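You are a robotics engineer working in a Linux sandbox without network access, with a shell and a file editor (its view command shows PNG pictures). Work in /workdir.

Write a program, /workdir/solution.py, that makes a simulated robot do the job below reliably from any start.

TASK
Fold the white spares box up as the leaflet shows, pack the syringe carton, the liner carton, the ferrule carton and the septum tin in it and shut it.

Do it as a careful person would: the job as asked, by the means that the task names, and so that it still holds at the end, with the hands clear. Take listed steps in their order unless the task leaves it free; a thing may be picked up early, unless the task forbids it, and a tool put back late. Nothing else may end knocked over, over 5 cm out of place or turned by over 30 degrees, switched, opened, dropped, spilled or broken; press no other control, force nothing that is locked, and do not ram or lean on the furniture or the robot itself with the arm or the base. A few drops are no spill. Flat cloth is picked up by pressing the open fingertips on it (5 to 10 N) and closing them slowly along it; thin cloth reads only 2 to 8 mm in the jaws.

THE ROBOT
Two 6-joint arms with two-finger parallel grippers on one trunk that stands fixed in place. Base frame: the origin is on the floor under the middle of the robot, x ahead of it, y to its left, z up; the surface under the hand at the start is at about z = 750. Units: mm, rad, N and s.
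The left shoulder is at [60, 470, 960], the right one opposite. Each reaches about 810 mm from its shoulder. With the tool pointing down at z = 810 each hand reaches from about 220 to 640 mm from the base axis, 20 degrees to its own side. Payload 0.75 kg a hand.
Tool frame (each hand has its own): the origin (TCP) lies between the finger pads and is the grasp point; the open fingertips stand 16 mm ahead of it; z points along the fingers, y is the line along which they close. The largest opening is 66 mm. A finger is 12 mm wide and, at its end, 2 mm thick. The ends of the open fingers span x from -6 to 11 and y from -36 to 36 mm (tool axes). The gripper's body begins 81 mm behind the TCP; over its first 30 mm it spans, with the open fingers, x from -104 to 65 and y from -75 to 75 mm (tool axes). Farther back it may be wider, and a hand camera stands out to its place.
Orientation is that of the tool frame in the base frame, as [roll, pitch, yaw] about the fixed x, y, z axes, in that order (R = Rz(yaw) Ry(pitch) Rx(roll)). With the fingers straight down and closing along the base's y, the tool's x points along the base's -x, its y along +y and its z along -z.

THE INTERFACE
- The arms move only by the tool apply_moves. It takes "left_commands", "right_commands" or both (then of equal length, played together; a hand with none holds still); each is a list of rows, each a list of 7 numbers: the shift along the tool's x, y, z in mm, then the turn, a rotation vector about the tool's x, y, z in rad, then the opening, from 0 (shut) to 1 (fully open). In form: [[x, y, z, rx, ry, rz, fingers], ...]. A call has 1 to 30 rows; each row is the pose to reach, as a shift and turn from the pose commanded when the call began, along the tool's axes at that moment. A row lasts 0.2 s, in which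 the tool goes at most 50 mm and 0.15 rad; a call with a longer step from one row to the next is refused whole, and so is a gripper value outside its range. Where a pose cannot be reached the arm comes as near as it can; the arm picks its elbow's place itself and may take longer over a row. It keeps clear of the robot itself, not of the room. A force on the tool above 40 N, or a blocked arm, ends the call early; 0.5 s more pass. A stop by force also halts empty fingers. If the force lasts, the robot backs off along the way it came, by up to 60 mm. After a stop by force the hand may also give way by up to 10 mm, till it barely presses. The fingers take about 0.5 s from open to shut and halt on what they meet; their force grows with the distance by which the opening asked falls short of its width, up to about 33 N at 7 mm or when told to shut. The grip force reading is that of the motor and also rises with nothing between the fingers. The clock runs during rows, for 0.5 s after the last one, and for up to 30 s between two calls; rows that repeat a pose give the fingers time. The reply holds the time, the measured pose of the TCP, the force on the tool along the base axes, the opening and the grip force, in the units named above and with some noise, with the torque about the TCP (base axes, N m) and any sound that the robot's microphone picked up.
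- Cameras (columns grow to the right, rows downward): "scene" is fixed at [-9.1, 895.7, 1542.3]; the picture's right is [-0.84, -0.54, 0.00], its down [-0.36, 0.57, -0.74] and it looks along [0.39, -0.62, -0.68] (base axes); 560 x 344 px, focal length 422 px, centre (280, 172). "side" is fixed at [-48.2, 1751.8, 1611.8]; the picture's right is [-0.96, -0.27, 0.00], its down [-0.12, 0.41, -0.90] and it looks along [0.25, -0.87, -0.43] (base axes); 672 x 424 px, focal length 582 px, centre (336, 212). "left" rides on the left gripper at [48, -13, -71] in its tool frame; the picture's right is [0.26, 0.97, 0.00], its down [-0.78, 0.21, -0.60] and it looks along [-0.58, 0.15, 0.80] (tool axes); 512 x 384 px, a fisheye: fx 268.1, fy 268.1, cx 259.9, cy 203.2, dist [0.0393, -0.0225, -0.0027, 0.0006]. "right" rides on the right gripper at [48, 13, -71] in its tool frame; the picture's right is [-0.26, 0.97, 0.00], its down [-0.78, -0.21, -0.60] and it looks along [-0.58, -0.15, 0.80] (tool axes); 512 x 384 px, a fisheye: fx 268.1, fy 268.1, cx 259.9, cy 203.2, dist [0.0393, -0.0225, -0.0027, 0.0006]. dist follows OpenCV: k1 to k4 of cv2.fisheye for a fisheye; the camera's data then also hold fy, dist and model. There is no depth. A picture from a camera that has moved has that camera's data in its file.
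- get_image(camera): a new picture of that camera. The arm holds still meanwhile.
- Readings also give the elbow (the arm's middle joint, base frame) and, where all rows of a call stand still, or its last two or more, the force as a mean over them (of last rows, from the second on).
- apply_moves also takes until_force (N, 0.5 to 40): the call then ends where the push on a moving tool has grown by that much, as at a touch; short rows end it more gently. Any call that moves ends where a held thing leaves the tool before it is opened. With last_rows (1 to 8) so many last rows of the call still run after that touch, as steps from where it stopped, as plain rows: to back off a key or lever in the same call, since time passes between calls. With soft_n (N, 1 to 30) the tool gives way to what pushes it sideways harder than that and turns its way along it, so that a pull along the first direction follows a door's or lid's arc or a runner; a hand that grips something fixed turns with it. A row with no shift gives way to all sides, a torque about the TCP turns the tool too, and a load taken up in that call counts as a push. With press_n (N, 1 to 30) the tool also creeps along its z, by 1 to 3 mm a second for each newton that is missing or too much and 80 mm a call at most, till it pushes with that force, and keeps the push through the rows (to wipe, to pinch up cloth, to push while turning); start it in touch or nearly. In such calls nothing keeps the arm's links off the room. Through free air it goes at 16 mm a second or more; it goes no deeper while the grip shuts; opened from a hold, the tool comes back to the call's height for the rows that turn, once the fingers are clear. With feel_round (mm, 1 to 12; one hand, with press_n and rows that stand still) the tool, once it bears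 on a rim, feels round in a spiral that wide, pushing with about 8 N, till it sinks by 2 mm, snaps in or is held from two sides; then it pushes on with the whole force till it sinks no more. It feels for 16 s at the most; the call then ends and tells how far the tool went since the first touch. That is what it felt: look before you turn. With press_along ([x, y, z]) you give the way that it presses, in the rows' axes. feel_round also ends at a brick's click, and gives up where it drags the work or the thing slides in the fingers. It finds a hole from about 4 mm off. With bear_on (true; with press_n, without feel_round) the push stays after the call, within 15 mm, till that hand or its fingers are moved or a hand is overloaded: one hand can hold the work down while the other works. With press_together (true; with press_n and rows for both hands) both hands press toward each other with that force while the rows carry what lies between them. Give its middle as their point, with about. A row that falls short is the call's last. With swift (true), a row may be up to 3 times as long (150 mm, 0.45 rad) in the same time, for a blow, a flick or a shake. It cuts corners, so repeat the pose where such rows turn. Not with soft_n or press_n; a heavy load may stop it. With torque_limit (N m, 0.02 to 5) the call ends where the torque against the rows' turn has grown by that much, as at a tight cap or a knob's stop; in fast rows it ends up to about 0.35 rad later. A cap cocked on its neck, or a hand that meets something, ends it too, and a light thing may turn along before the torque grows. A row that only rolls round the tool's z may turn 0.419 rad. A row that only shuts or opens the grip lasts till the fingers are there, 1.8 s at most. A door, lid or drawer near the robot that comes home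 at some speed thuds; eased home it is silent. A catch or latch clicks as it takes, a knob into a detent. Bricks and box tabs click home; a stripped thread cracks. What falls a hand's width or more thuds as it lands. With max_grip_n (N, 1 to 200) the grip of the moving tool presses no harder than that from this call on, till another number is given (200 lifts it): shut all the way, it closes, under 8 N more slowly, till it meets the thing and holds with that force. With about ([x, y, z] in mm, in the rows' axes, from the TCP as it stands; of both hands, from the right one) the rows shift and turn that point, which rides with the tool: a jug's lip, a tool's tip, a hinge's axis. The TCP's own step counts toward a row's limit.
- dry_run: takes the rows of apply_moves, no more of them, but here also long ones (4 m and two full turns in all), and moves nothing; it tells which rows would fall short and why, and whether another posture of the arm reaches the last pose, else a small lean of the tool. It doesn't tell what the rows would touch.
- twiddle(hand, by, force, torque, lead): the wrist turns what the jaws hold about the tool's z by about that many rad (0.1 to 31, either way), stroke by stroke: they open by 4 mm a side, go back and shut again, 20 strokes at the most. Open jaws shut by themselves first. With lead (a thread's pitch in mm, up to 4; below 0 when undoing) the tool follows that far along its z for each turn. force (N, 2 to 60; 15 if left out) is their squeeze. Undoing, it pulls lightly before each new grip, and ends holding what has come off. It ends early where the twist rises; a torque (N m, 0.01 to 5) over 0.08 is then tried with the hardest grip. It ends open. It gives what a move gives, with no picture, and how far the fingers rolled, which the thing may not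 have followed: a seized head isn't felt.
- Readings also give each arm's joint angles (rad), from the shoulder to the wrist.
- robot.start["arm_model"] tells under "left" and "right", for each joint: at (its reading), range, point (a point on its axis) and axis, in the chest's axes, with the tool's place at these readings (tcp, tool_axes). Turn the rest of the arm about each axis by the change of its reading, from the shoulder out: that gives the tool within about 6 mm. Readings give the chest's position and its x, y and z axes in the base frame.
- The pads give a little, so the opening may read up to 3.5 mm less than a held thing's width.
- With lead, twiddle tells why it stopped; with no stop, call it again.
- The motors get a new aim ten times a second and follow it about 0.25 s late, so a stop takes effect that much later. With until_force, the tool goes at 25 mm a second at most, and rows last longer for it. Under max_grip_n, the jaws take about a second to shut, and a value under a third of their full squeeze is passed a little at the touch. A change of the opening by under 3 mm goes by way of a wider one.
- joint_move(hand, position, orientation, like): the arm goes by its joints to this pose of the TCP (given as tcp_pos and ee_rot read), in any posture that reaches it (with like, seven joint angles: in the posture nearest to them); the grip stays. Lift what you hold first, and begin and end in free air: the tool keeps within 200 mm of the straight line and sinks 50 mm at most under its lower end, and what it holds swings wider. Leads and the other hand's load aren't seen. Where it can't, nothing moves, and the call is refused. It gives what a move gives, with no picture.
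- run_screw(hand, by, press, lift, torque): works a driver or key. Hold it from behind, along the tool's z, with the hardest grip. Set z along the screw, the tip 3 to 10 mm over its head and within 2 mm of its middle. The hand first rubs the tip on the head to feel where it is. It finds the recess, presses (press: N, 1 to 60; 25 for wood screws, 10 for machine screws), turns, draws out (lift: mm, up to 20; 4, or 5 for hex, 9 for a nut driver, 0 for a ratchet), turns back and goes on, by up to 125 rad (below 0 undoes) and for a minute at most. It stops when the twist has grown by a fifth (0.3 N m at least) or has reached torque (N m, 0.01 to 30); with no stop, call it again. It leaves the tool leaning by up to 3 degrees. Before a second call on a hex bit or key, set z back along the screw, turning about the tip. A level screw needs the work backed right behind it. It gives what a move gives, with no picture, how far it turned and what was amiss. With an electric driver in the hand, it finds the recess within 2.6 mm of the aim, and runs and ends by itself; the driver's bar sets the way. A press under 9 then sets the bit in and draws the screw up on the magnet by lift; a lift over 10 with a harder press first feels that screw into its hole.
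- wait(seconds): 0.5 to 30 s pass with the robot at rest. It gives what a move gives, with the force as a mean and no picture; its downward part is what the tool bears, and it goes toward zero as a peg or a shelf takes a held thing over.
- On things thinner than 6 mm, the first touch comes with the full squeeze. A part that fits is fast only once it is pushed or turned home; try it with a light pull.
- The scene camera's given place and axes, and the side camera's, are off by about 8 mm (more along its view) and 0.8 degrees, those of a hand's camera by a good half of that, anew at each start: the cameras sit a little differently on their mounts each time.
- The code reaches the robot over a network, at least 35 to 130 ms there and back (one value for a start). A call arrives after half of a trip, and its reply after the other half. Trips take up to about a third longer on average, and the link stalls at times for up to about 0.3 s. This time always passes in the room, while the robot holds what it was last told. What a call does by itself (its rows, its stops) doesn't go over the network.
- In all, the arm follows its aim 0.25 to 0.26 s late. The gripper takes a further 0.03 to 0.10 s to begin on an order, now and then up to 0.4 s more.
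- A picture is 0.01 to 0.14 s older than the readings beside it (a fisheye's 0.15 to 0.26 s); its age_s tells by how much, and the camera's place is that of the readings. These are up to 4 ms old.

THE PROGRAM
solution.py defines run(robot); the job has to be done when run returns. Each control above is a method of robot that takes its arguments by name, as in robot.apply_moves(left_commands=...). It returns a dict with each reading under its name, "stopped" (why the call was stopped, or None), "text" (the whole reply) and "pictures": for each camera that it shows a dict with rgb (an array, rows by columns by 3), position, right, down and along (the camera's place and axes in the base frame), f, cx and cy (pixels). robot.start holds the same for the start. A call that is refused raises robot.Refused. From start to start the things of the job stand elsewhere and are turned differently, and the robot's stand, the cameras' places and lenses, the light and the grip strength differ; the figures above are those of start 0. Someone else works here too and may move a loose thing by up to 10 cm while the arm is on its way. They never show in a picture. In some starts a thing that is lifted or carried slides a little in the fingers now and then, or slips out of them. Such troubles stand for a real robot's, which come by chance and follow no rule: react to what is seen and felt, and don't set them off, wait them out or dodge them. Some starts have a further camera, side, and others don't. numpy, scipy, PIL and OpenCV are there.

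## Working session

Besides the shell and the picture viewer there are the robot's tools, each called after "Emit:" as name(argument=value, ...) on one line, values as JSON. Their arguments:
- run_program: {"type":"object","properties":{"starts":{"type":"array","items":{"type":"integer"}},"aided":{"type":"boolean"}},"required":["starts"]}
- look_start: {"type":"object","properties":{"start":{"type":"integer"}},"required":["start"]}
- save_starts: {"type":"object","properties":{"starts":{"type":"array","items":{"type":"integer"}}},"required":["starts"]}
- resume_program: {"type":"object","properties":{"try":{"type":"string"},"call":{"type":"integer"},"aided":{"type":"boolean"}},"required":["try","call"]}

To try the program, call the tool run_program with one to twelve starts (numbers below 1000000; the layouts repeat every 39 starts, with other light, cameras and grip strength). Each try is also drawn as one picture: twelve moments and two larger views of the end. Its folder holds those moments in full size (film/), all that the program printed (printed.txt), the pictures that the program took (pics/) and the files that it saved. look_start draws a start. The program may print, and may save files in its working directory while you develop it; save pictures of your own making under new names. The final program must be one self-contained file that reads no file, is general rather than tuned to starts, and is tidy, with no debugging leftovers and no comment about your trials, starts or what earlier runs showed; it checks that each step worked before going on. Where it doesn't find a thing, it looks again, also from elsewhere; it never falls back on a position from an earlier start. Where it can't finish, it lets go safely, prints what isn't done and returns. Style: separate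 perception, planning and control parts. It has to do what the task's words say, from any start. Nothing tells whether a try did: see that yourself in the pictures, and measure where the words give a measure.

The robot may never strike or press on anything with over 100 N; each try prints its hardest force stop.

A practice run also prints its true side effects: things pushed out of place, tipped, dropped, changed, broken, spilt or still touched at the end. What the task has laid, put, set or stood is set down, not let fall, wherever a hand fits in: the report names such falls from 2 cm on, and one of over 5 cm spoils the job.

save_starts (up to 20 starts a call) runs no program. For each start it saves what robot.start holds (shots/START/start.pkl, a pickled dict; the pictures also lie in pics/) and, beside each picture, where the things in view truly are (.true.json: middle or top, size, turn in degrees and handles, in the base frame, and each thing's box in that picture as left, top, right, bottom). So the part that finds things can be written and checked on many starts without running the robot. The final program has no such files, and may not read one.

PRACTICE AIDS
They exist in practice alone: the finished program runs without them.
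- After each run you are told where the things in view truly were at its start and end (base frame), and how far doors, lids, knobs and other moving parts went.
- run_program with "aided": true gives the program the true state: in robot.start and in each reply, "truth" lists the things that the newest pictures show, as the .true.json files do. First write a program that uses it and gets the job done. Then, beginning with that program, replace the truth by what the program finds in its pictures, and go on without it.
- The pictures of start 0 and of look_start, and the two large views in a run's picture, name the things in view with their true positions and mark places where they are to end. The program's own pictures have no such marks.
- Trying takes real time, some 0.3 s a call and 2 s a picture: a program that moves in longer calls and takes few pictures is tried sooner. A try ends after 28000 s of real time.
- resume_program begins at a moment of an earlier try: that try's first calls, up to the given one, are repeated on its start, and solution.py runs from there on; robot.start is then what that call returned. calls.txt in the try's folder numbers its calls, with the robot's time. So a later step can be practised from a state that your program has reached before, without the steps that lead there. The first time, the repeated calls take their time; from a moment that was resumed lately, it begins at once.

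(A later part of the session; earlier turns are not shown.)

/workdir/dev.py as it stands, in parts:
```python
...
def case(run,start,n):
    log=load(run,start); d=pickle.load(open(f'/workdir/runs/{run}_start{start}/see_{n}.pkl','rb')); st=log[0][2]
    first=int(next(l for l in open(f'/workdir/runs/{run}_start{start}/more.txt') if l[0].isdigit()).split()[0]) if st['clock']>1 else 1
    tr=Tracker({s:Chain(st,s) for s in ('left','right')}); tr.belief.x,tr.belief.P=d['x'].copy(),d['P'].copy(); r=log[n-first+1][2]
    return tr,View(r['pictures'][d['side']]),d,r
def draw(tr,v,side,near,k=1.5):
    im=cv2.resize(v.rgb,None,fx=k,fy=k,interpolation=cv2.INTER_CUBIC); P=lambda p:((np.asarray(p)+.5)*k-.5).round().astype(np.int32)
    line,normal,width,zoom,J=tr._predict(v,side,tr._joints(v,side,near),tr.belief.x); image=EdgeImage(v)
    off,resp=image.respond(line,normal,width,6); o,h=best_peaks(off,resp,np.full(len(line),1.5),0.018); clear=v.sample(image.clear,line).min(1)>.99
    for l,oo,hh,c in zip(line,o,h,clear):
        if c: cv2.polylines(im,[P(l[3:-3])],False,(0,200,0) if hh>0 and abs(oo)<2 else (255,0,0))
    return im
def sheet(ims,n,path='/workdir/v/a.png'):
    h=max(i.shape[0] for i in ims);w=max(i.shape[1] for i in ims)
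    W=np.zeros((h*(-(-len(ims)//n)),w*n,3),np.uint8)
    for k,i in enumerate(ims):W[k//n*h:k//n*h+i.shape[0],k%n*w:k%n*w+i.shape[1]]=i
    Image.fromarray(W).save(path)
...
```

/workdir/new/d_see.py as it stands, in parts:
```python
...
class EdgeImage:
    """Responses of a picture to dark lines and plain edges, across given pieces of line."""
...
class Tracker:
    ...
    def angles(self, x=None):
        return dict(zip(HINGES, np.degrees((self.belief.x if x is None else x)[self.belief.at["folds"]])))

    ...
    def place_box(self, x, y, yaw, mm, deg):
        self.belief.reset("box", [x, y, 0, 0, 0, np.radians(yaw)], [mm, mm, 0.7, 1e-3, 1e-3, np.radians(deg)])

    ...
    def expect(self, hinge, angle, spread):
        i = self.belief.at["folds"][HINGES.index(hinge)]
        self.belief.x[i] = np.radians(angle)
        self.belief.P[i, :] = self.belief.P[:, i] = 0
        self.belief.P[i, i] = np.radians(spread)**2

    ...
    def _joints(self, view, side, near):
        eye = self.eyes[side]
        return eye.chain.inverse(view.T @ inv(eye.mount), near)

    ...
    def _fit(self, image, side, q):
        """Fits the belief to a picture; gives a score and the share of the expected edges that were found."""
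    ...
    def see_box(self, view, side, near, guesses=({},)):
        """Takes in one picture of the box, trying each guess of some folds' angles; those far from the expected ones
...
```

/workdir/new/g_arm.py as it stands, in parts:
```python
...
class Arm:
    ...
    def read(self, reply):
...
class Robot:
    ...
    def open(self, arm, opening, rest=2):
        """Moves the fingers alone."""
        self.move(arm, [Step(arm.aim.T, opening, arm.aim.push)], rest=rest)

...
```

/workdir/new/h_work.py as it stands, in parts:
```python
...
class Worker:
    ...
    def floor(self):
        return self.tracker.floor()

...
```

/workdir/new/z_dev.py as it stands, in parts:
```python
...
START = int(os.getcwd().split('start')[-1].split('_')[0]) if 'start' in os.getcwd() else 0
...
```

```bash
cd /workdir; sed -n 225,495p new/d_see.py
```

```text
        """For lines of each direction, how much more than usual the picture shows one near each pixel."""
        grey = cv2.GaussianBlur(self.log.mean(2), (0, 0), 1.2)
        gx, gy = (cv2.Sobel(grey, -1, *order) / 8 for order in ((1, 0), (0, 1)))
        maps = []
        for angle in np.arange(count) * 180 / count:
            stroke = np.zeros((15, 15), np.float32)
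            cv2.line(stroke, *[(round(7 + s * cos(angle)), round(7 + s * sin(angle))) for s in (-7, 7)], 1.0)
            across, along = np.float32(cos(angle)) * gy - np.float32(sin(angle)) * gx, np.float32(cos(angle)) * gx + np.float32(sin(angle)) * gy
            line = np.abs(cv2.filter2D(across, -1, stroke / stroke.sum())) - cv2.filter2D(np.abs(along), -1, stroke / stroke.sum())
            line = cv2.GaussianBlur(cv2.dilate(np.sqrt(np.clip(line / 0.02, 0, 1)) * self.clear, np.ones((5, 5))), (0, 0), 1.5)
            maps.append((line - line[self.clear > 0].mean() - 0.1) * self.clear)
        return np.array(maps)


def best_peaks(offsets, response, spread, floor):
    """For each row the likeliest peak, given how far from zero it may lie: offset and height."""
    left, here, right = response[:, :-2], response[:, 1:-1], response[:, 2:]
    peak = (here > left) & (here >= right) & (here > floor) & (left > 0) & (right > 0)
    score = peak * np.sqrt(np.clip(here, 0, 8 * floor)) * np.exp(-0.5 * (offsets[1:-1] / spread[:, None])**2)
    rows, k = np.arange(len(score)), score.argmax(1)
    a, b, c = left[rows, k], here[rows, k], right[rows, k]
    fine = 0.5 * (a - c) / np.minimum(a - 2 * b + c, -1e-9)
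    found = score[rows, k] > 0.01 * np.sqrt(floor)
    return np.where(found, offsets[k + 1] + fine * (offsets[1] - offsets[0]), 0.0), b * found


Fit = collections.namedtuple("Fit", "score share x P")


class Tracker:
    """Fits the jointed model of the box and the fingers' outline to the hand cameras' pictures."""

    PLAY = [0.3, 0.3, 0.3, 0.002, 0.002, 0.002]

    def __init__(self, chains):
        self.belief = Belief()
        self.eyes = {side: HandEye(self.belief, chain, side) for side, chain in chains.items()}
        self.belief.add("play", self.PLAY)
        self.belief.add("box", [1, 1, 1, 1, 1, 1])
        self.belief.add("folds", np.full(len(HINGES), 1e-3))
        self.marks = Marks()
        self.quality = (0.0, 0.0)

    # ---- state

    def floor(self, x=None):
        b = (self.belief.x if x is None else x)[self.belief.at["box"]]
        return pose(_rz(b[5]), b[:3] + Z * TABLE_Z) @ from_six(vec(0, 0, 0, b[3], b[4], 0))

    def angles(self, x=None):
        return dict(zip(HINGES, np.degrees((self.belief.x if x is None else x)[self.belief.at["folds"]])))

    def poses(self, x=None):
        return panel_poses(self.floor(x), self.angles(x))

    def place_box(self, x, y, yaw, mm, deg):
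        self.belief.reset("box", [x, y, 0, 0, 0, np.radians(yaw)], [mm, mm, 0.7, 1e-3, 1e-3, np.radians(deg)])

    def box_may_move(self, mm, deg):
        self.belief.loosen("box", [mm, mm, 0, 0, 0, np.radians(deg)])
        self.belief.loosen("folds", np.where(np.abs(self.belief["folds"]) > 0.1, np.radians(deg / 2), 0.0))

    def camera(self, view, side, near):
        """The true pose of the hand camera that took a picture."""
        return self.eyes[side].camera(self._joints(view, side, near), self.belief.x)[1]

    def expect(self, hinge, angle, spread):
        i = self.belief.at["folds"][HINGES.index(hinge)]
        self.belief.x[i] = np.radians(angle)
        self.belief.P[i, :] = self.belief.P[:, i] = 0
        self.belief.P[i, i] = np.radians(spread)**2

    # ---- measurements

    def _joints(self, view, side, near):
        eye = self.eyes[side]
        return eye.chain.inverse(view.T @ inv(eye.mount), near)

    def _slopes(self, view, camera, points, normal):
        """Change of each point's pixel, along its normal, for a twist of the point (n x 6)."""
        base = view.project(points, camera)
        g = np.stack([((view.project(points + 0.01 * e, camera) - base) * normal).sum(1) for e in (X, Y, Z)], 1) / 0.01
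        return np.c_[g, np.cross(points, g)]

    def _predict(self, view, side, q, x):
        """The pieces in sight: pixels along them, normals, dark widths, pixels per mm and the Jacobian."""
        eye, at, m = self.eyes[side], self.belief.at, self.marks
        camera, poses = eye.camera(q, x)[1], self.poses(x)
        a, b, width, visible = m.seen_from(poses, camera[:3, 3])
        line = view.project(a[:, None] + (b - a)[:, None] * np.linspace(0.03, 0.97, 9)[None, :, None], camera)
        along = line[:, -1] - line[:, 0]
        length = np.linalg.norm(along, axis=1) + 1e-9
        normal = np.c_[-along[:, 1], along[:, 0]] / length[:, None]
        centre = line[:, 4]
        visible &= (length > 6) & (line.min((1, 2)) > 0) & (centre[:, 0] < view.width) & (centre[:, 1] < view.height)
        slopes = self._slopes(view, camera, (a + b) / 2, normal)
        zoom = np.linalg.norm(slopes[:, :3], axis=1)
        apart = centre[None] - centre[:, None]
        across, lengthwise = (np.abs((apart * v[:, None]).sum(2)) for v in (normal, along / length[:, None]))
        rival = (np.abs(normal @ normal.T) > 0.95) & (lengthwise < 0.55 * length[:, None]) & visible[None]
        rival &= across < np.maximum(3.5, 1.6 * width * zoom)[:, None]
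        np.fill_diagonal(rival, False)
        visible &= ~rival.any(1)
        J = np.zeros((len(a), len(x)))
        for block, twists in eye.twists(q, x).items():
            J[:, at[block]] = -slopes @ twists
        box = own_twists(poses["floor"])
        box[:3, :3] = np.eye(3)
        J[:, at["box"]] = slopes @ box
        for k, name in enumerate(HINGES):
            axis, point = poses[name][:3, :3] @ PANELS[name].axis, apply(poses[name], PANELS[name].hinge)
            J[:, at["folds"][k]] = m.carried[:, k] * (slopes @ np.r_[np.cross(point, axis), axis])
        k = np.flatnonzero(visible)
        return line[k], normal[k], width[k] * zoom[k], zoom[k], J[k]

    def _fit(self, image, side, q):
        """Fits the belief to a picture; gives a score and the share of the expected edges that were found."""
        belief, view = self.belief, image.view
        x, P = belief.x.copy(), belief.P
        for doubt in (1, 0.6, 0.35, 0.2, 0.1, 0.04, 0):
            line, normal, width, zoom, J = self._predict(view, side, q, x)
            clear = view.sample(image.clear, line).min(1) > 0.99 if len(line) else np.zeros(0, bool)
            if clear.sum() < 8:
                return 0.0, 0.0
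            noise = np.hypot(np.where(width > 0, 0.5, 0.7), 0.45 * zoom)
            before, now = (np.sqrt(((J @ C) * J).sum(1)) for C in (belief.P, P))
            spread = np.minimum(np.sqrt((doubt * before)**2 + now**2 + noise**2), 20)
            offsets, response = image.respond(line, normal, width, 3 * spread.max())
            offset, height = best_peaks(offsets, response, 1.3 * spread, 0.018)
            ok = clear & (height > 0)
            reach = 2.5 * np.hypot(noise, 0.4 * doubt * before)
            trust = noise * np.sqrt(1 + 0.03 / np.maximum(height, 1e-3)) * (1 + 2 * doubt)
            x, P, weight = belief.solve(x, J[ok], offset[ok], trust[ok], reach[ok])
        belief.x, belief.P = x, P
        evidence = (weight * np.sqrt(np.minimum(height[ok] / 0.08, 1))).sum()
        found = np.zeros(len(ok), bool)
        found[ok] = weight > 0.5
        expected = max((found | (clear & (view.sample(image.burnt, line).mean(1) < 0.5))).sum(), 8)
        return evidence - 0.4 * expected, found.sum() / expected

    def _search(self, image, side, q, count=6):
        """The likeliest places (x, y, yaw) of a box that has been pushed away, with its folds as they were."""
        view, camera = image.view, self.eyes[side].camera(q, self.belief.x)[1]
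        floor, angles, strength = self.floor(), self.angles(), image.by_direction()
        steps = np.arange(-130, 131, 5.0)
        shifts = np.dstack(np.meshgrid(steps, steps, indexing="ij") + (np.zeros((len(steps),) * 2),))
        turns, scores = np.arange(-30, 31, 3.0), []
        for turn in turns:
            poses = panel_poses(turn_about(floor[:3, 3], Z, turn) @ floor, angles)
            a, b, _, visible = self.marks.seen_from(poses, camera[:3, 3])
            a, b = (view.project(e[visible, None, None] + shifts, camera) for e in (a, b))
            d, middle = b - a, np.round((a + b) / 2).astype(int)
            direction = np.round(np.arctan2(d[..., 1], d[..., 0]) / np.pi * len(strength)).astype(int) % len(strength)
            scores.append(strength[direction, middle[..., 1].clip(0, view.height - 1), middle[..., 0].clip(0, view.width - 1)].sum(0))
        scores = np.array(scores)
        peaks = np.argwhere(scores == ndimage.maximum_filter(scores, 3))
        peaks = peaks[np.argsort(-scores[tuple(peaks.T)])[:count]]
        return [(*(floor[:2, 3] + shifts[i, j, :2]), yaw_of(floor) + turns[k]) for k, i, j in peaks]

    def see_box(self, view, side, near, guesses=({},)):
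        """Takes in one picture of the box, trying each guess of some folds' angles; those far from the expected ones
        need better proof. If none fits well, it tries other errors of the wrist and other places of the box.
        Tells whether the box was found; if not, the belief stays as it was."""
        belief, expected = self.belief, self.angles()
        belief.reset("play", 0.0, self.PLAY)
        image, q, before = EdgeImage(view), self._joints(view, side, near), (belief.x, belief.P)
        wrist = belief.at[side + " joints"][3:6]

        def surprise(guess):
            return min(sum(abs(angle - expected[hinge]) for hinge, angle in guess.items()) / 16, 4.0)

        def assume(guess):
            belief.x, belief.P = before[0].copy(), before[1].copy()
            for hinge, angle in guess.items():
                self.expect(hinge, angle, 5.0)

        def attempt(guess, place=None, wrist_error=0.0):
            assume(guess)
            belief.x[wrist] += wrist_error
            if place:
                self.place_box(*place, 3.0, 1.5)
            score, share = self._fit(image, side, q)
            return Fit(score - surprise(guess), share, belief.x, belief.P)

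        def best_of(fits):
            return max(fits, key=lambda fit: fit.score)

        def place_of(fit):
            return (*self.floor(fit.x)[:2, 3], yaw_of(self.floor(fit.x)))

        likeliest, unsure_of_wrist = min(guesses, key=surprise), np.diag(belief.P)[wrist].min() > 0.03**2
        best = best_of(attempt(guess) for guess in guesses)
        if best.share < 0.8 and unsure_of_wrist:
            best = best_of([best] + [attempt(likeliest, None, e) for e in itertools.product((-0.05, 0, 0.05), repeat=3)])
        if best.share < 0.78:
            assume(likeliest)
            moved = best_of(attempt(likeliest, place) for place in self._search(image, side, q))
            moved = best_of(attempt(guess, place_of(moved)) for guess in guesses)
            best = moved if moved.score > best.score + 1.5 else best
        self.quality = best[:2]
        found = best.share >= 0.62 and best.score > 1
        belief.x, belief.P = (best.x, best.P) if found else before
        return found

    def see_fingers(self, view, side, opening):
        """Finds how the camera sits on its mount from the outline of the open fingers."""
        belief, eye = self.belief, self.eyes[side]
        at = belief.at[side + " mount"]
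        grey = view.rgb.astype(np.float32).mean(2)
        x, P, good = belief.x.copy(), belief.P, 0
        for spread in (9, 5, 2.5, 1.2, 0.8):
            camera = eye.mount @ from_six(x[at])
            ends, centres = [], []
            for s in (-1, 1):
                corners = finger_corners(opening, s)
                seen = apply(inv(camera), corners)
                hull = cv2.convexHull((seen[:, :2] / seen[:, 2:]).astype(np.float32), returnPoints=False).ravel()
                for i, j in zip(hull, np.roll(hull, 1)):
                    if abs(i - j) == 4 or (abs(i - j) == 2 and max(i, j) < 4):
                        for t in np.linspace(0.1, 0.9, 6) if abs(i - j) == 4 else (0.3, 0.5, 0.7):
                            ends.append([corners[i] + (corners[j] - corners[i]) * (t + d) for d in (-0.03, 0, 0.03)])
                            centres.append(corners.mean(0))
            ends = np.array(ends)
            line = view.project(ends, camera)
            normal = (line[:, 2] - line[:, 0]) @ [[0, 1], [-1, 0]]
            normal *= (np.sign(((line[:, 1] - view.project(centres, camera)) * normal).sum(1))
                       / np.linalg.norm(normal, axis=1))[:, None]
            offsets = np.arange(-3 * spread - 3, 3 * spread + 3.1, 0.25)
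            profile = view.sample(grey, line[:, :, None] + offsets[None, None, :, None] * normal[:, None, None]).mean(1)
            response = ndimage.gaussian_filter1d(profile, 3, 1, order=1) * (np.roll(profile, 10, 1) < 75)
            offset, height = best_peaks(offsets, response, np.full(len(line), 1.5 * spread), 3.0)
            ok = height > 0
            J = np.zeros((len(line), len(x)))
            J[:, at] = -self._slopes(view, camera, ends[:, 1], normal) @ own_twists(camera)
            x, P, weight = belief.solve(x, J[ok], offset[ok], np.full(ok.sum(), 0.3 + 0.1 * spread), 1.2 * spread)
            good = (weight > 0.6).sum() / len(line)
        if good > 0.7:
            belief.x, belief.P = x, P
        return good > 0.7

    def find_blank(self, view, side, near):
        """Searches a picture for the creases of the flat blank; gives how clearly they stand out."""
        camera = self.camera(view, side, near)
        cell, corner = 2.0, vec(0, -300)
        grid = np.stack(np.meshgrid(np.arange(420), np.arange(580), indexing="ij"), -1) * cell + corner
        px = view.project(np.dstack([grid, np.full(grid.shape[:2], TABLE_Z + CARD)]), camera)
        image = EdgeImage(view)
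        grey, clear = view.sample(image.log.mean(2), px), view.sample(image.clear, px) > 0.99
        rough = ndimage.uniform_filter(np.abs(grey - ndimage.gaussian_filter(grey, 3)), 11)
        best = (-np.inf,)
        pieces = [(a[:2], b[:2]) for a, b, c in zip(self.marks.a, self.marks.b, self.marks.crease) if c]
        for yaw in np.arange(-45, 60, 1.5):
            turn = rot(Z, yaw)[:2, :2]
            level = cv2.getRotationMatrix2D((290, 210), -yaw, 1.0)
            score = 0
            g, ok = (cv2.warpAffine(v.astype(np.float32), level, (580, 420), borderValue=0) for v in (grey, clear & (rough < 0.06)))
            for axis in (0, 1):
                sigma = [5.0, 5.0]
                sigma[axis] = 1.5
                ridge = np.clip(ndimage.gaussian_filter(g, sigma, order=[2 * (axis == 0), 2 * (axis == 1)]), -0.006, 0.006)
                ridge = ndimage.maximum_filter1d(ridge * ndimage.minimum_filter(ok > 0.99, 7), 3, axis)
                template = np.zeros((151, 341), np.float32)
                for a, b in pieces:
                    if abs(a[axis] - b[axis]) < 1:
                        cv2.line(template, *[tuple(np.round(e[::-1] / cell + (170, 75)).astype(int)) for e in (a, b)], 1.0)
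                score = score + cv2.filter2D(ridge.astype(np.float32), -1, template, borderType=cv2.BORDER_CONSTANT)
            i, j = np.unravel_index(score.argmax(), score.shape)
            place = corner + cell * (vec(210, 290) + turn @ (vec(i, j) - (210, 290)))
            best = max(best, (float(score[i, j]), *place, yaw))
        self.place_box(*best[1:], 4.0, 1.5)
        return best[0]
```

```bash
cd /workdir; cat > dv.py <<'EOF'
# dv.py RUN START:N ...
exec(open('/workdir/dev.py').read().split("if __name__")[0])
ims=[]
for c in sys.argv[2:]:
    s,n=map(int,c.split(':')); tr,v,d,r=case(sys.argv[1],s,n); ok=tr.see_box(v,d['side'],d['near'],d['guesses']); print(c,ok,np.round(tr.quality,2),tr.floor()[:2,3].round(),{k:round(a) for k,a in tr.angles().items() if k in d['guesses'][0]})
    ims.append(draw(tr,v,d['side'],d['near'],1))
sheet(ims,3)
EOF
python3 dv.py 089 234:214 255:127 271:223
```

```text
234:214 True [8.29 0.97] [475. 317.] {'side_l': 80}
255:127 True [9.1  0.96] [482. 305.] {}
271:223 True [5.96 0.91] [468. 304.] {'side_l': 80}
```

View /workdir/v/a.png

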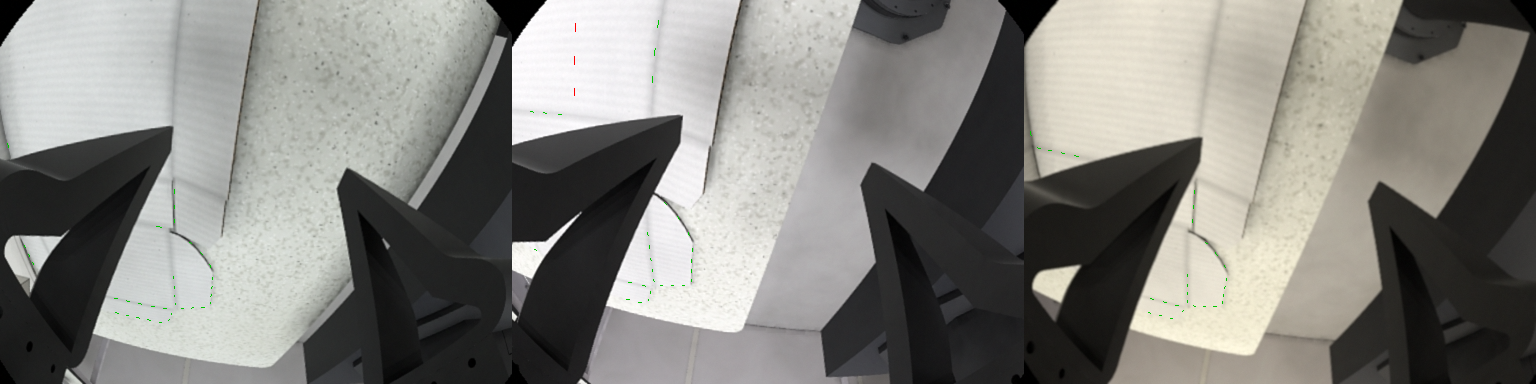

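```bash
cd /workdir; cat > t6.py <<'EOF'
exec(open('/workdir/dev.py').read().split("if __name__")[0])
ims=[]
for s,n,place in ((234,214,(477,318,7)),(271,223,(468,304,0))):
    tr,v,d,r=case('089',s,n); print('expected',round(tr.angles()['side_l']),tr.floor()[:2,3].round(),len(d['guesses']))
    x,P=tr.belief.x.copy(),tr.belief.P.copy(); image=EdgeImage(v); q=tr._joints(v,'left',d['near']); out=''
    for a in (0,10,20,30,40,60,80):
        tr.belief.x,tr.belief.P=x.copy(),P.copy(); tr.expect('side_l',a,5); tr.place_box(*place,3,1.5); sc=tr._fit(image,'left',q); out+=f" {a}->{tr.angles()['side_l']:.0f}:{sc[0]:.1f}/{sc[1]:.2f}"
        if a==20: ims.append(draw(tr,v,'left',d['near'],1.4))
    print(out)
sheet(ims,2)
EOF
python3 t6.py; grep -n "class Marks" -A62 new/d_see.py | cut -d- -f2- | cut -c1-170; W=120 ./tr 089 234 198 214 | grep -v " go "
```

```text
expected 26 [453. 307.] 10
 0->21:18.6/0.96 10->24:17.8/0.94 20->25:20.4/1.00 30->25:20.4/1.00 40->26:20.3/1.00 60->76:13.6/0.83 80->80:11.8/0.97
expected 20 [443. 304.] 10
 0->16:17.9/0.94 10->20:18.0/0.98 20->21:18.5/1.00 30->21:18.1/0.98 40->22:17.6/0.96 60->56:7.0/0.73 80->80:10.8/1.00
104:class Marks:
    """Short pieces of the creases, slots and cut edges of the blank."""

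    def __init__(self, piece=19.0):
        rows = []
        for k, (name, p) in enumerate(PANELS.items()):
            joined = [c for c in PANELS.values() if c.parent == name] + ([p] if p.parent else [])
            for a, b, n in zip(p.outline, np.roll(p.outline, -1, 0), p.normals):
                crease = next((c for c in joined if max(abs((e - c.hinge[:2]) @ c.outward[:2]) for e in (a, b)) < 0.1), None)
                length = np.linalg.norm(b - a)
                if (crease is None or crease is p) and length > 12:
                    cuts = np.linspace(2 / length, 1 - 2 / length, max(1, round(length / piece)) + 1)
                    rows += [(k, crease is p, *(a + (b - a) * s), *(a + (b - a) * t), *n) for s, t in zip(cuts, cuts[1:])]
        rows = np.array(rows, float)
        self.panel, self.crease = rows[:, 0].astype(int), rows[:, 1] > 0
        self.a, self.b, self.normal = (np.c_[rows[:, i:i + 2], np.zeros(len(rows))] for i in (2, 4, 6))
        self.parent = np.array([NAMES.index(PANELS[NAMES[k]].parent or "floor") for k in self.panel])
        self.carried = np.array([[carried_by(h, NAMES[k]) for h in HINGES] for k in self.panel])

    def seen_from(self, poses, eye):
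        """Ends of every piece as it shows from a point, the width of its dark line (0: a plain edge)
        and whether the other panels leave it in sight."""
        stack = np.array([poses[n] for n in NAMES])
        R, origin = stack[self.panel, :3, :3], stack[self.panel, :3, 3]
        a, b, out = (np.einsum("nij,nj->ni", R, v) for v in (self.a + Z * CARD / 2, self.b + Z * CARD / 2, self.normal))
        a, b = a + origin, b + origin
        to_eye = eye - (a + b) / 2
        to_eye /= np.linalg.norm(to_eye, axis=1)[:, None]
        own, other = R[:, :, 2], stack[self.parent, :3, 2]
        faces, other_faces, cut_faces = ((v * to_eye).sum(1) for v in (own, other, out))
        inside = self.crease & (faces > 0) & (other_faces > 0)
        outside = self.crease & (faces <= 0) & (other_faces <= 0)
        dark_cut = ~self.crease & (cut_faces > 0.35)
        middle = (own + other) / np.maximum(1 + (own * other).sum(1), 0.5)[:, None]
        rim = np.cross(b - a, to_eye)
        rim *= (np.sign((rim * out).sum(1)) / np.linalg.norm(rim, axis=1))[:, None]
        shift = np.where(self.crease[:, None], rim, own * np.sign(faces)[:, None])
        shift[inside], shift[outside], shift[dark_cut] = middle[inside], -0.8 * middle[outside], 0
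        a, b = a + shift * CARD / 2, b + shift * CARD / 2
        width = np.where(inside, 5.0, np.where(dark_cut, CARD * cut_faces, 0.0))
        grazing = (np.abs(faces) < 0.12) | (outside & ((own * other).sum(1) > 0.9))
        return a, b, width, ~(hidden(a, eye, poses) | hidden(b, eye, poses) | grazing)


def hidden(points, eye, poses, margin=1.5):
    """Which points have a panel between them and the eye."""
    covered = np.zeros(len(points), bool)
    distance = np.linalg.norm(points - eye, axis=1)
    for name, panel in PANELS.items():
        back = inv(poses[name] @ pose(None, Z * CARD / 2))
        p, e = apply(back, points), apply(back, eye)
        share = p[:, 2] / (p[:, 2] - e[2] + 1e-9)
        hit = p + share[:, None] * (e - p)
        covered |= (share * distance > 3) & (share < 1) & (np.abs(p[:, 2]) > 0.4) & (panel.outside(hit[:, :2]) < margin)
    return covered


def colour_masks(view):
    """For each thing the pixels that have its colour, once the light's tint is taken out.
    Glare pales a colour but leaves its chroma; shade dims it but leaves its saturation."""
    rgb = cv2.GaussianBlur(view.rgb.astype(np.float32), (0, 0), 0.6)
    darkest = rgb.min(2)
    white = np.median(rgb[darkest >= np.percentile(darkest, 85)], 0)
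198 352s jump L(-108,-2.2,95.3 w28.4 g0 F3) | 456,306,0,y2 
200 SEE look l ok 17 0.96 1.9s at 453,307,y2 d(-3,1,y0) sl26/24
202 SEE look l ok 22 0.98 0.2s at 453,307,y2 d(-3,1,y0)
204 369s fork L(-119,-1.5,15.2 w49.9 g0 F6) | 456,306,0,y2 
205 370s fork L(-121,-1.3,6.9 w27.5 g1 F5) | 459,307,0,y3 sl=21 
206 374s fork L(-98,-0.0,33.9 w8.1 g9 F4) | 475,313,3,y5 sl=47 
Trying again to fold a side up: no hold on side_l
207 375s let_go L(-94,1.2,37.6 w28.4 g0 F-8) | 481,316,10,y6 sl=26 
208 376s let_go | 481,316,10,y6 
209 378s let_go L(-106,-1.3,95.4 w28.3 g0 F-10) | 481,316,1,y7 sl=24 
210 379s let_go L(-105,-1.6,95.8 w28.3 g0 F-9) | 481,316,1,y7 
211 379s jump L(-105,-1.9,95.5 w28.3 g0 F4) | 481,316,1,y7 
212 380s jump | 481,316,1,y7 
214 SEE look l ok 8 0.97 2.0s at 475,317,y6 d(-6,1,y-1) sl80/24!!
```

View /workdir/v/a.png

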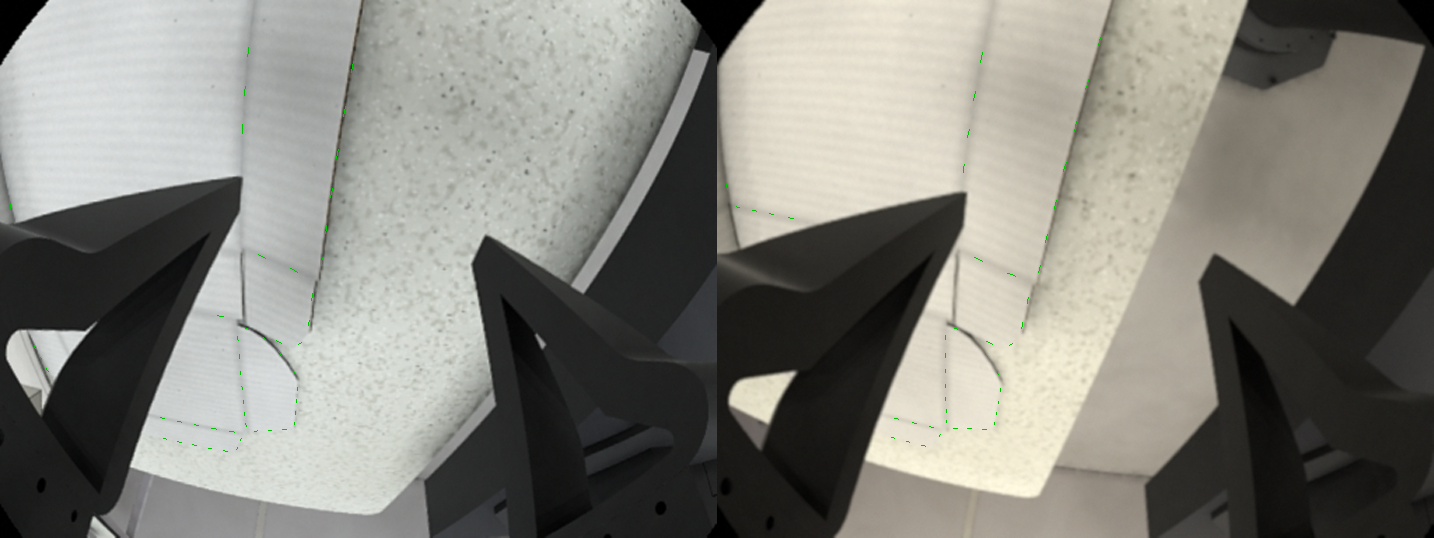

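```bash
cd /workdir; wc -l new/*.py; cat new/a_geom.py new/g_arm.py
```

```text
   146 new/a_geom.py
    79 new/b_kin.py
    91 new/c_model.py
   495 new/d_see.py
   135 new/e_bench.py
   360 new/f_plan.py
   221 new/g_arm.py
   199 new/h_work.py
   332 new/i_fold.py
   141 new/j_lid.py
   163 new/k_pack.py
    11 new/y_job.py
    97 new/z_dev.py
  2470 total
import collections
import itertools
import re

import numpy as np
import cv2
from scipy import ndimage
from scipy.optimize import least_squares
from scipy.spatial.transform import Rotation


class Trouble(Exception):
    """A step that cannot go on as planned."""


# =====================================================================================
# Geometry: poses are 4 x 4 matrices, lengths are in mm, angles in degrees unless noted
# =====================================================================================

X, Y, Z = np.eye(3)


def vec(*v):
    return np.array(v, float)


def unit(v):
    v = np.asarray(v, float)
    return v / np.linalg.norm(v)


def sin(deg):
    return np.sin(np.radians(deg))


def cos(deg):
    return np.cos(np.radians(deg))


def rot(axis, deg):
    return Rotation.from_rotvec(unit(axis) * np.radians(deg)).as_matrix()


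def pose(R=None, p=(0, 0, 0)):
    T = np.eye(4)
    if R is not None:
        T[:3, :3] = R
    T[:3, 3] = p
    return T


def inv(T):
    return pose(T[:3, :3].T, -T[:3, :3].T @ T[:3, 3])


def apply(T, pts):
    return np.asarray(pts, float) @ T[:3, :3].T + T[:3, 3]


def turn_about(point, axis, deg):
    R = rot(axis, deg)
    return pose(R, np.asarray(point, float) - R @ point)


def to_six(T):
    """Shift (mm) and rotation vector (rad) of a pose."""
    return np.r_[T[:3, 3], Rotation.from_matrix(T[:3, :3]).as_rotvec()]


def from_six(v):
    return pose(Rotation.from_rotvec(v[3:6]).as_matrix(), v[:3])


def blend(A, B, t):
    """The pose that lies the share t of the way from A to B."""
    return A @ from_six(t * to_six(inv(A) @ B))


def flat_pose(x, y, z, yaw):
    return pose(rot(Z, yaw), (x, y, z))


def yaw_of(T):
    return np.degrees(np.arctan2(T[1, 0], T[0, 0]))


def wrap(deg, period=360.0):
    return (deg + period / 2) % period - period / 2


class View:
    """A picture with its lens and the pose of its camera (axes: right, down, along)."""

    def __init__(self, picture):
        self.rgb = np.asarray(picture["rgb"])
        self.height, self.width = self.rgb.shape[:2]
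        axes = np.c_[picture["right"], picture["down"], picture["along"]]
        self.T = pose(Rotation.from_matrix(axes).as_matrix(), picture["position"])
        self.f = vec(picture["f"], picture.get("fy", picture["f"]))
        self.c = vec(picture["cx"], picture["cy"])
        self.fisheye = picture.get("model") == "fisheye"
        self.dist = np.asarray(picture.get("dist", np.zeros(5)), float)

    def _radius(self, theta):
        t2, k = theta * theta, self.dist
        return theta * (1 + t2 * (k[0] + t2 * (k[1] + t2 * (k[2] + t2 * k[3]))))

    def pixels(self, pts):
        """Pixels of points given in the camera's frame."""
        pts = np.asarray(pts, float)
        if self.fisheye:
            r = np.hypot(pts[..., 0], pts[..., 1]) + 1e-9
            theta = np.arctan2(r, pts[..., 2])
            scale = np.where(theta < 1.35, self._radius(theta), 10.0) / r
            return pts[..., :2] * scale[..., None] * self.f + self.c
        xy = pts[..., :2] / np.maximum(pts[..., 2:], 1e-3)
        return xy * self.f + self.c

    def project(self, pts, T=None):
        return self.pixels(apply(inv(self.T if T is None else T), pts))

    def rays(self, px):
        """Unit rays of pixels in the camera's frame."""
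        xy = (np.asarray(px, float) - self.c) / self.f
        if self.fisheye:
            r = np.linalg.norm(xy, axis=-1) + 1e-9
            table = np.linspace(0, 1.35, 400)
            theta = np.interp(r, self._radius(table), table)
            return np.concatenate([xy * (np.sin(theta) / r)[..., None], np.cos(theta)[..., None]], -1)
        d = np.concatenate([xy, np.ones(xy.shape[:-1] + (1,))], -1)
        return d / np.linalg.norm(d, axis=-1, keepdims=True)

    def on_level(self, px, z, T=None):
        """Points at height z that the pixels look at."""
        T = self.T if T is None else T
        d = self.rays(px) @ T[:3, :3].T
        return T[:3, 3] + d * ((z - T[2, 3]) / np.minimum(d[..., 2], -1e-3))[..., None]

    def sample(self, image, px):
        px = np.asarray(px, np.float32)
        flat = px.reshape(-1, 2)
        n = len(flat)
        grid = np.zeros((-(-n // 1024) * 1024, 2), np.float32)
        grid[:n] = flat
        out = cv2.remap(image, grid.reshape(-1, 1024, 2), None, cv2.INTER_LINEAR)
        return out.reshape((-1,) + image.shape[2:])[:n].reshape(px.shape[:-1] + image.shape[2:])


# =====================================================================================
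# Control: true poses become rows, with the joints' lag and the wanted push allowed for
# =====================================================================================

class Arm:
    """One arm. Friction keeps each joint short of its command, by an amount that is learnt on the way."""

    GIVE = vec(0, 1 / 520e3, 1 / 450e3, 0, 0, 0)    # rad per N mm

    def __init__(self, start, side, chain, eye):
        self.side, self.chain, self.eye = side, chain, eye
        self.read(start)
        self.command = chain.forward(self.q)
        self.aim = Step(self.pose, FULL_OPENING)
        self.q_aim, self.way, self.learnt = self.q.copy(), np.zeros(6), np.zeros((2, 6))
        self.load = None        # the outline of what it carries, in the tool's frame

    def read(self, reply):
        T = pose(Rotation.from_euler("xyz", reply[self.side + "_ee_rot"]).as_matrix(), reply[self.side + "_tcp_pos"])
        rough = np.array(reply[self.side + "_joint angles"])[Chain.USED]
        fine = self.chain.inverse(T, rough)
        self.q = fine if fine is not None and np.abs(fine - rough).max() < 0.02 else rough
        self.width = reply[self.side + "_grip_width"]
        self.squeeze = reply[self.side + "_gripper_force"]
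        self.force, self.torque = (np.array(reply[self.side + key]) for key in ("_wrist_force", "_wrist_torque"))

    @property
    def pose(self):
        return self.eye.tool(self.q)

    def halted(self):
        """After a stop the commanded pose is the measured one."""
        self.command, self.q_aim, self.aim = self.chain.forward(self.q), self.q, Step(self.pose, self.aim.opening)

    def _shares(self):
        return np.array([1 + self.way, 1 - self.way]) / 2

    def lag(self, q):
        """By how much (rad) each joint stays off its command, for the way in which it last moved."""
        weight = self.eye.loads(q)[0]
        usual = np.array([[-2.5, 4, -6, -3, 0, -3], [2.2, 6.5 * weight, 8, 3, 6, 3]]) / 1000
        return ((usual + self.learnt) * self._shares()).sum(0)

    def bend(self, q, step):
        """By how much (rad) the joints must be aimed beyond a step for the tool to push down there."""
        return -step.push * self.chain.jacobian(q, apply(step.T, TIP * Z))[2] * self.GIVE

    def learn(self, gain):
        self.learnt += gain * self._shares() * np.clip(self.q - self.q_aim, -0.015, 0.015)

    def posture(self, T):
        """The joints for a pose, with the wrist bent the usual way if its limits allow; None out of reach."""
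        q = self.eye.joints(T, np.zeros(6))
        if q is None:
            return None
        flipped = self.eye.joints(T, q * (1, 1, 1, 1, -1, 1) - np.pi * np.sign(q) * (0, 0, 0, 1, 0, 1))
        return max((wrap(p, 2 * np.pi) for p in (q, flipped)), key=lambda p: min(self.chain.margin(p), 0.5) + 0.2 * (p[4] > 0))

    def sample(self, steps, speed, turn):
        """Steps for single rows, at speed mm and turn degrees a second at the most."""
        rows, last = [], self.aim
        for step in steps:
            opening = last.opening if step.opening is None else step.opening
            move = to_six(inv(last.T) @ step.T)
            shift = np.linalg.norm(step.T[:3, 3] - last.T[:3, 3]) + 0.4 * abs(step.push - last.push)
            seconds = max(shift / speed, np.degrees(np.linalg.norm(move[3:])) / turn)
            n = max(1, int(np.ceil(seconds / 0.2 - 1e-6)))
            rows += [Step(blend(last.T, step.T, t), opening if opening == 0 else last.opening + t * (opening - last.opening),
                          last.push + t * (step.push - last.push)) for t in np.arange(1, n + 1) / n]
            last = rows[-1]
        return rows

    def commands(self, steps):
        """The poses to command and the openings, one for each step."""
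        planned, q = [], self.q_aim
        for step in steps:
            q = self.eye.joints(step.T, q)
            if self.chain.margin(q) < 0.01:
                raise Trouble(f"the {self.side} arm cannot reach {step.T[:3, 3].round()}")
            planned.append(q)
        out = []
        for step, q in zip(steps, planned):
            self.way = np.clip(self.way + (q - self.q_aim) / 0.0015, -1, 1)
            if step.push > 2:
                self.way[1] = 1
            out.append((self.chain.forward(q - self.lag(q) + self.bend(q, step)), step.opening))
            self.q_aim, self.aim = q, step
        return out


class Robot:
    """Both arms and their cameras."""

    def __init__(self, robot):
        self.robot = robot
        chains = {side: Chain(robot.start, side) for side in ("left", "right")}
        self.tracker = Tracker(chains)
        self.arms = {side: Arm(robot.start, side, chains[side], self.tracker.eyes[side]) for side in chains}
        self.left, self.right = self.arms["left"], self.arms["right"]
        self.reply, self.clicks = robot.start, 0

    def _took(self, reply):
        self.reply = reply
        self.clicks += sum(line.count("click") for line in reply["text"].split("\n") if line.startswith("heard"))
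        for arm in self.arms.values():
            arm.read(reply)

    def _play(self, plans, carrying=False, **options):
        """Sends each arm's commanded poses, in calls of at most 30 rows. Card that leaves the jaws ends a call,
        and the rest is then sent anew; that is trouble only while something is carried."""
        length = max(len(p) for p in plans.values())
        rows = self._rows({arm: p + p[-1:] * (length - len(p)) for arm, p in plans.items()})
        while True:
            total = len(next(iter(rows.values())))
            n = -(-total // -(-total // 30))
            call = {arm.side + "_commands": [[*map(float, to_six(inv(arm.command) @ T)), float(np.clip(w / FULL_OPENING, 0, 1))]
                                             for T, w in r[:n]] for arm, r in rows.items()}
            self._took(self.robot.apply_moves(**call, **options))
            stopped = self.reply["stopped"]
            if stopped and (carrying or "left the tool" not in stopped or any(arm.load is not None for arm in plans)):
                for arm in self.arms.values():
                    arm.halted()
                raise Trouble(stopped)
            if stopped:
                n = max(0, int(re.search(r"row (\d+)", stopped + " row 1").group(1)) - 2)
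                for arm in self.arms.values():
                    rows.setdefault(arm, [(arm.command, arm.aim.opening)] * total)
                    arm.command = arm.chain.forward(arm.q)
                rows = self._rows({arm: r[n:] for arm, r in rows.items()})
                continue
            for arm, r in rows.items():
                arm.command = r[n - 1][0]
            for line in self.reply["text"].split("\n"):
                if "out of reach" in line:
                    raise Trouble(line)
            if n == total:
                break
            rows = {arm: r[n:] for arm, r in rows.items()}
        for arm in plans:
            arm.q_aim = arm.chain.inverse(arm.chain.forward(arm.q_aim), arm.q)

    @staticmethod
    def _rows(plans):
        """Splits commanded poses into steps that are short enough for a row."""
        rows = {arm: [] for arm in plans}
        for k in range(len(next(iter(plans.values())))):
            before = {arm: p[k - 1][0] if k else arm.command for arm, p in plans.items()}
            moves = [to_six(inv(before[arm]) @ p[k][0]) for arm, p in plans.items()]
            n = int(max(max(np.linalg.norm(m[:3]) / 46, np.linalg.norm(m[3:]) / 0.14) for m in moves)) + 1
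            for arm, p in plans.items():
                rows[arm] += [(blend(before[arm], p[k][0], t), p[k][1]) for t in np.arange(1, n + 1) / n]
        return rows

    def move(self, arm, steps, speed=150, turn=35, rest=0, **options):
        self.move_both({arm: steps}, speed, turn, rest, **options)

    def move_both(self, paths, speed=150, turn=35, rest=0, late=False, **options):
        """With late, the fingers get their orders a row later, and so keep in step with the slower arm."""
        plans = {}
        for arm, steps in paths.items():
            rows = arm.sample(steps, speed, turn)
            if late:
                rows = [Step(now.T, before.opening, now.push) for before, now in zip([arm.aim] + rows, rows)] + rows[-1:]
            plans[arm] = arm.commands(rows + rows[-1:] * rest)
        self._play(plans, **options)

    def travel(self, arm, steps, speed=200, turn=38, rest=1, **options):
        """A move that ends in free air, where the joints' lag shows."""
        self.move(arm, steps, speed, turn, rest, **options)
        arm.learn(0.5)

    def go(self, arm, step):
        """Goes to a step through free air, over the box."""
        panels = NAMES if arm.load is None else ("floor", "front", "top", "side_l", "side_r")
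        self.travel(arm, way_through_air(arm, step, box_points(self.tracker.poses(), panels)), speed=220, turn=40)

    def press(self, arm, step, force, push):
        """Pushes down on something, harder until the force is felt. step gives the step for a push."""
        self.move(arm, [step(push)], speed=25, rest=1)
        for _ in range(4):
            if arm.force[2] > force - 2:
                break
            push += min(force - arm.force[2], 8)
            self.move(arm, [step(push)], speed=25, rest=1)
        return push

    def insist(self, arm, step, most, speed=30, **options):
        """Goes to a step against something that yields, by aiming up to so many mm beyond it."""
        beyond = np.zeros(3)
        for _ in range(4):
            self.move(arm, [Step(pose(None, beyond) @ step.T, step.opening, step.push)], speed=speed, rest=1, **options)
            short = step.T[:3, 3] - arm.pose[:3, 3]
            if np.linalg.norm(short) < 3 or np.linalg.norm(beyond) > most - 1:
                break
            beyond += short
            beyond *= min(1, most / np.linalg.norm(beyond))

    def open(self, arm, opening, rest=2):
        """Moves the fingers alone."""
        self.move(arm, [Step(arm.aim.T, opening, arm.aim.push)], rest=rest)

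    def wait(self, seconds):
        self._took(self.robot.wait(seconds=seconds))

    def jump(self, arm, T):
        """Goes to a pose by the joints, which also makes the commanded pose known."""
        q = arm.eye.joints(T, arm.q)
        arm.command = arm.chain.forward(q)
        self._took(self.robot.joint_move(hand=arm.side, position=arm.command[:3, 3].tolist(),
                                         orientation=Rotation.from_matrix(arm.command[:3, :3]).as_euler("xyz").tolist(),
                                         like=np.insert(q, 2, 0.0).tolist()))
        arm.q_aim, arm.aim = q, Step(T, arm.aim.opening)

    def picture(self, arm):
        return View(self.robot.get_image(camera=arm.side)["pictures"][arm.side])

    def shot(self, arm):
        view = self.picture(arm)
        return Shot(view, self.tracker.camera(view, arm.side, arm.q))
```

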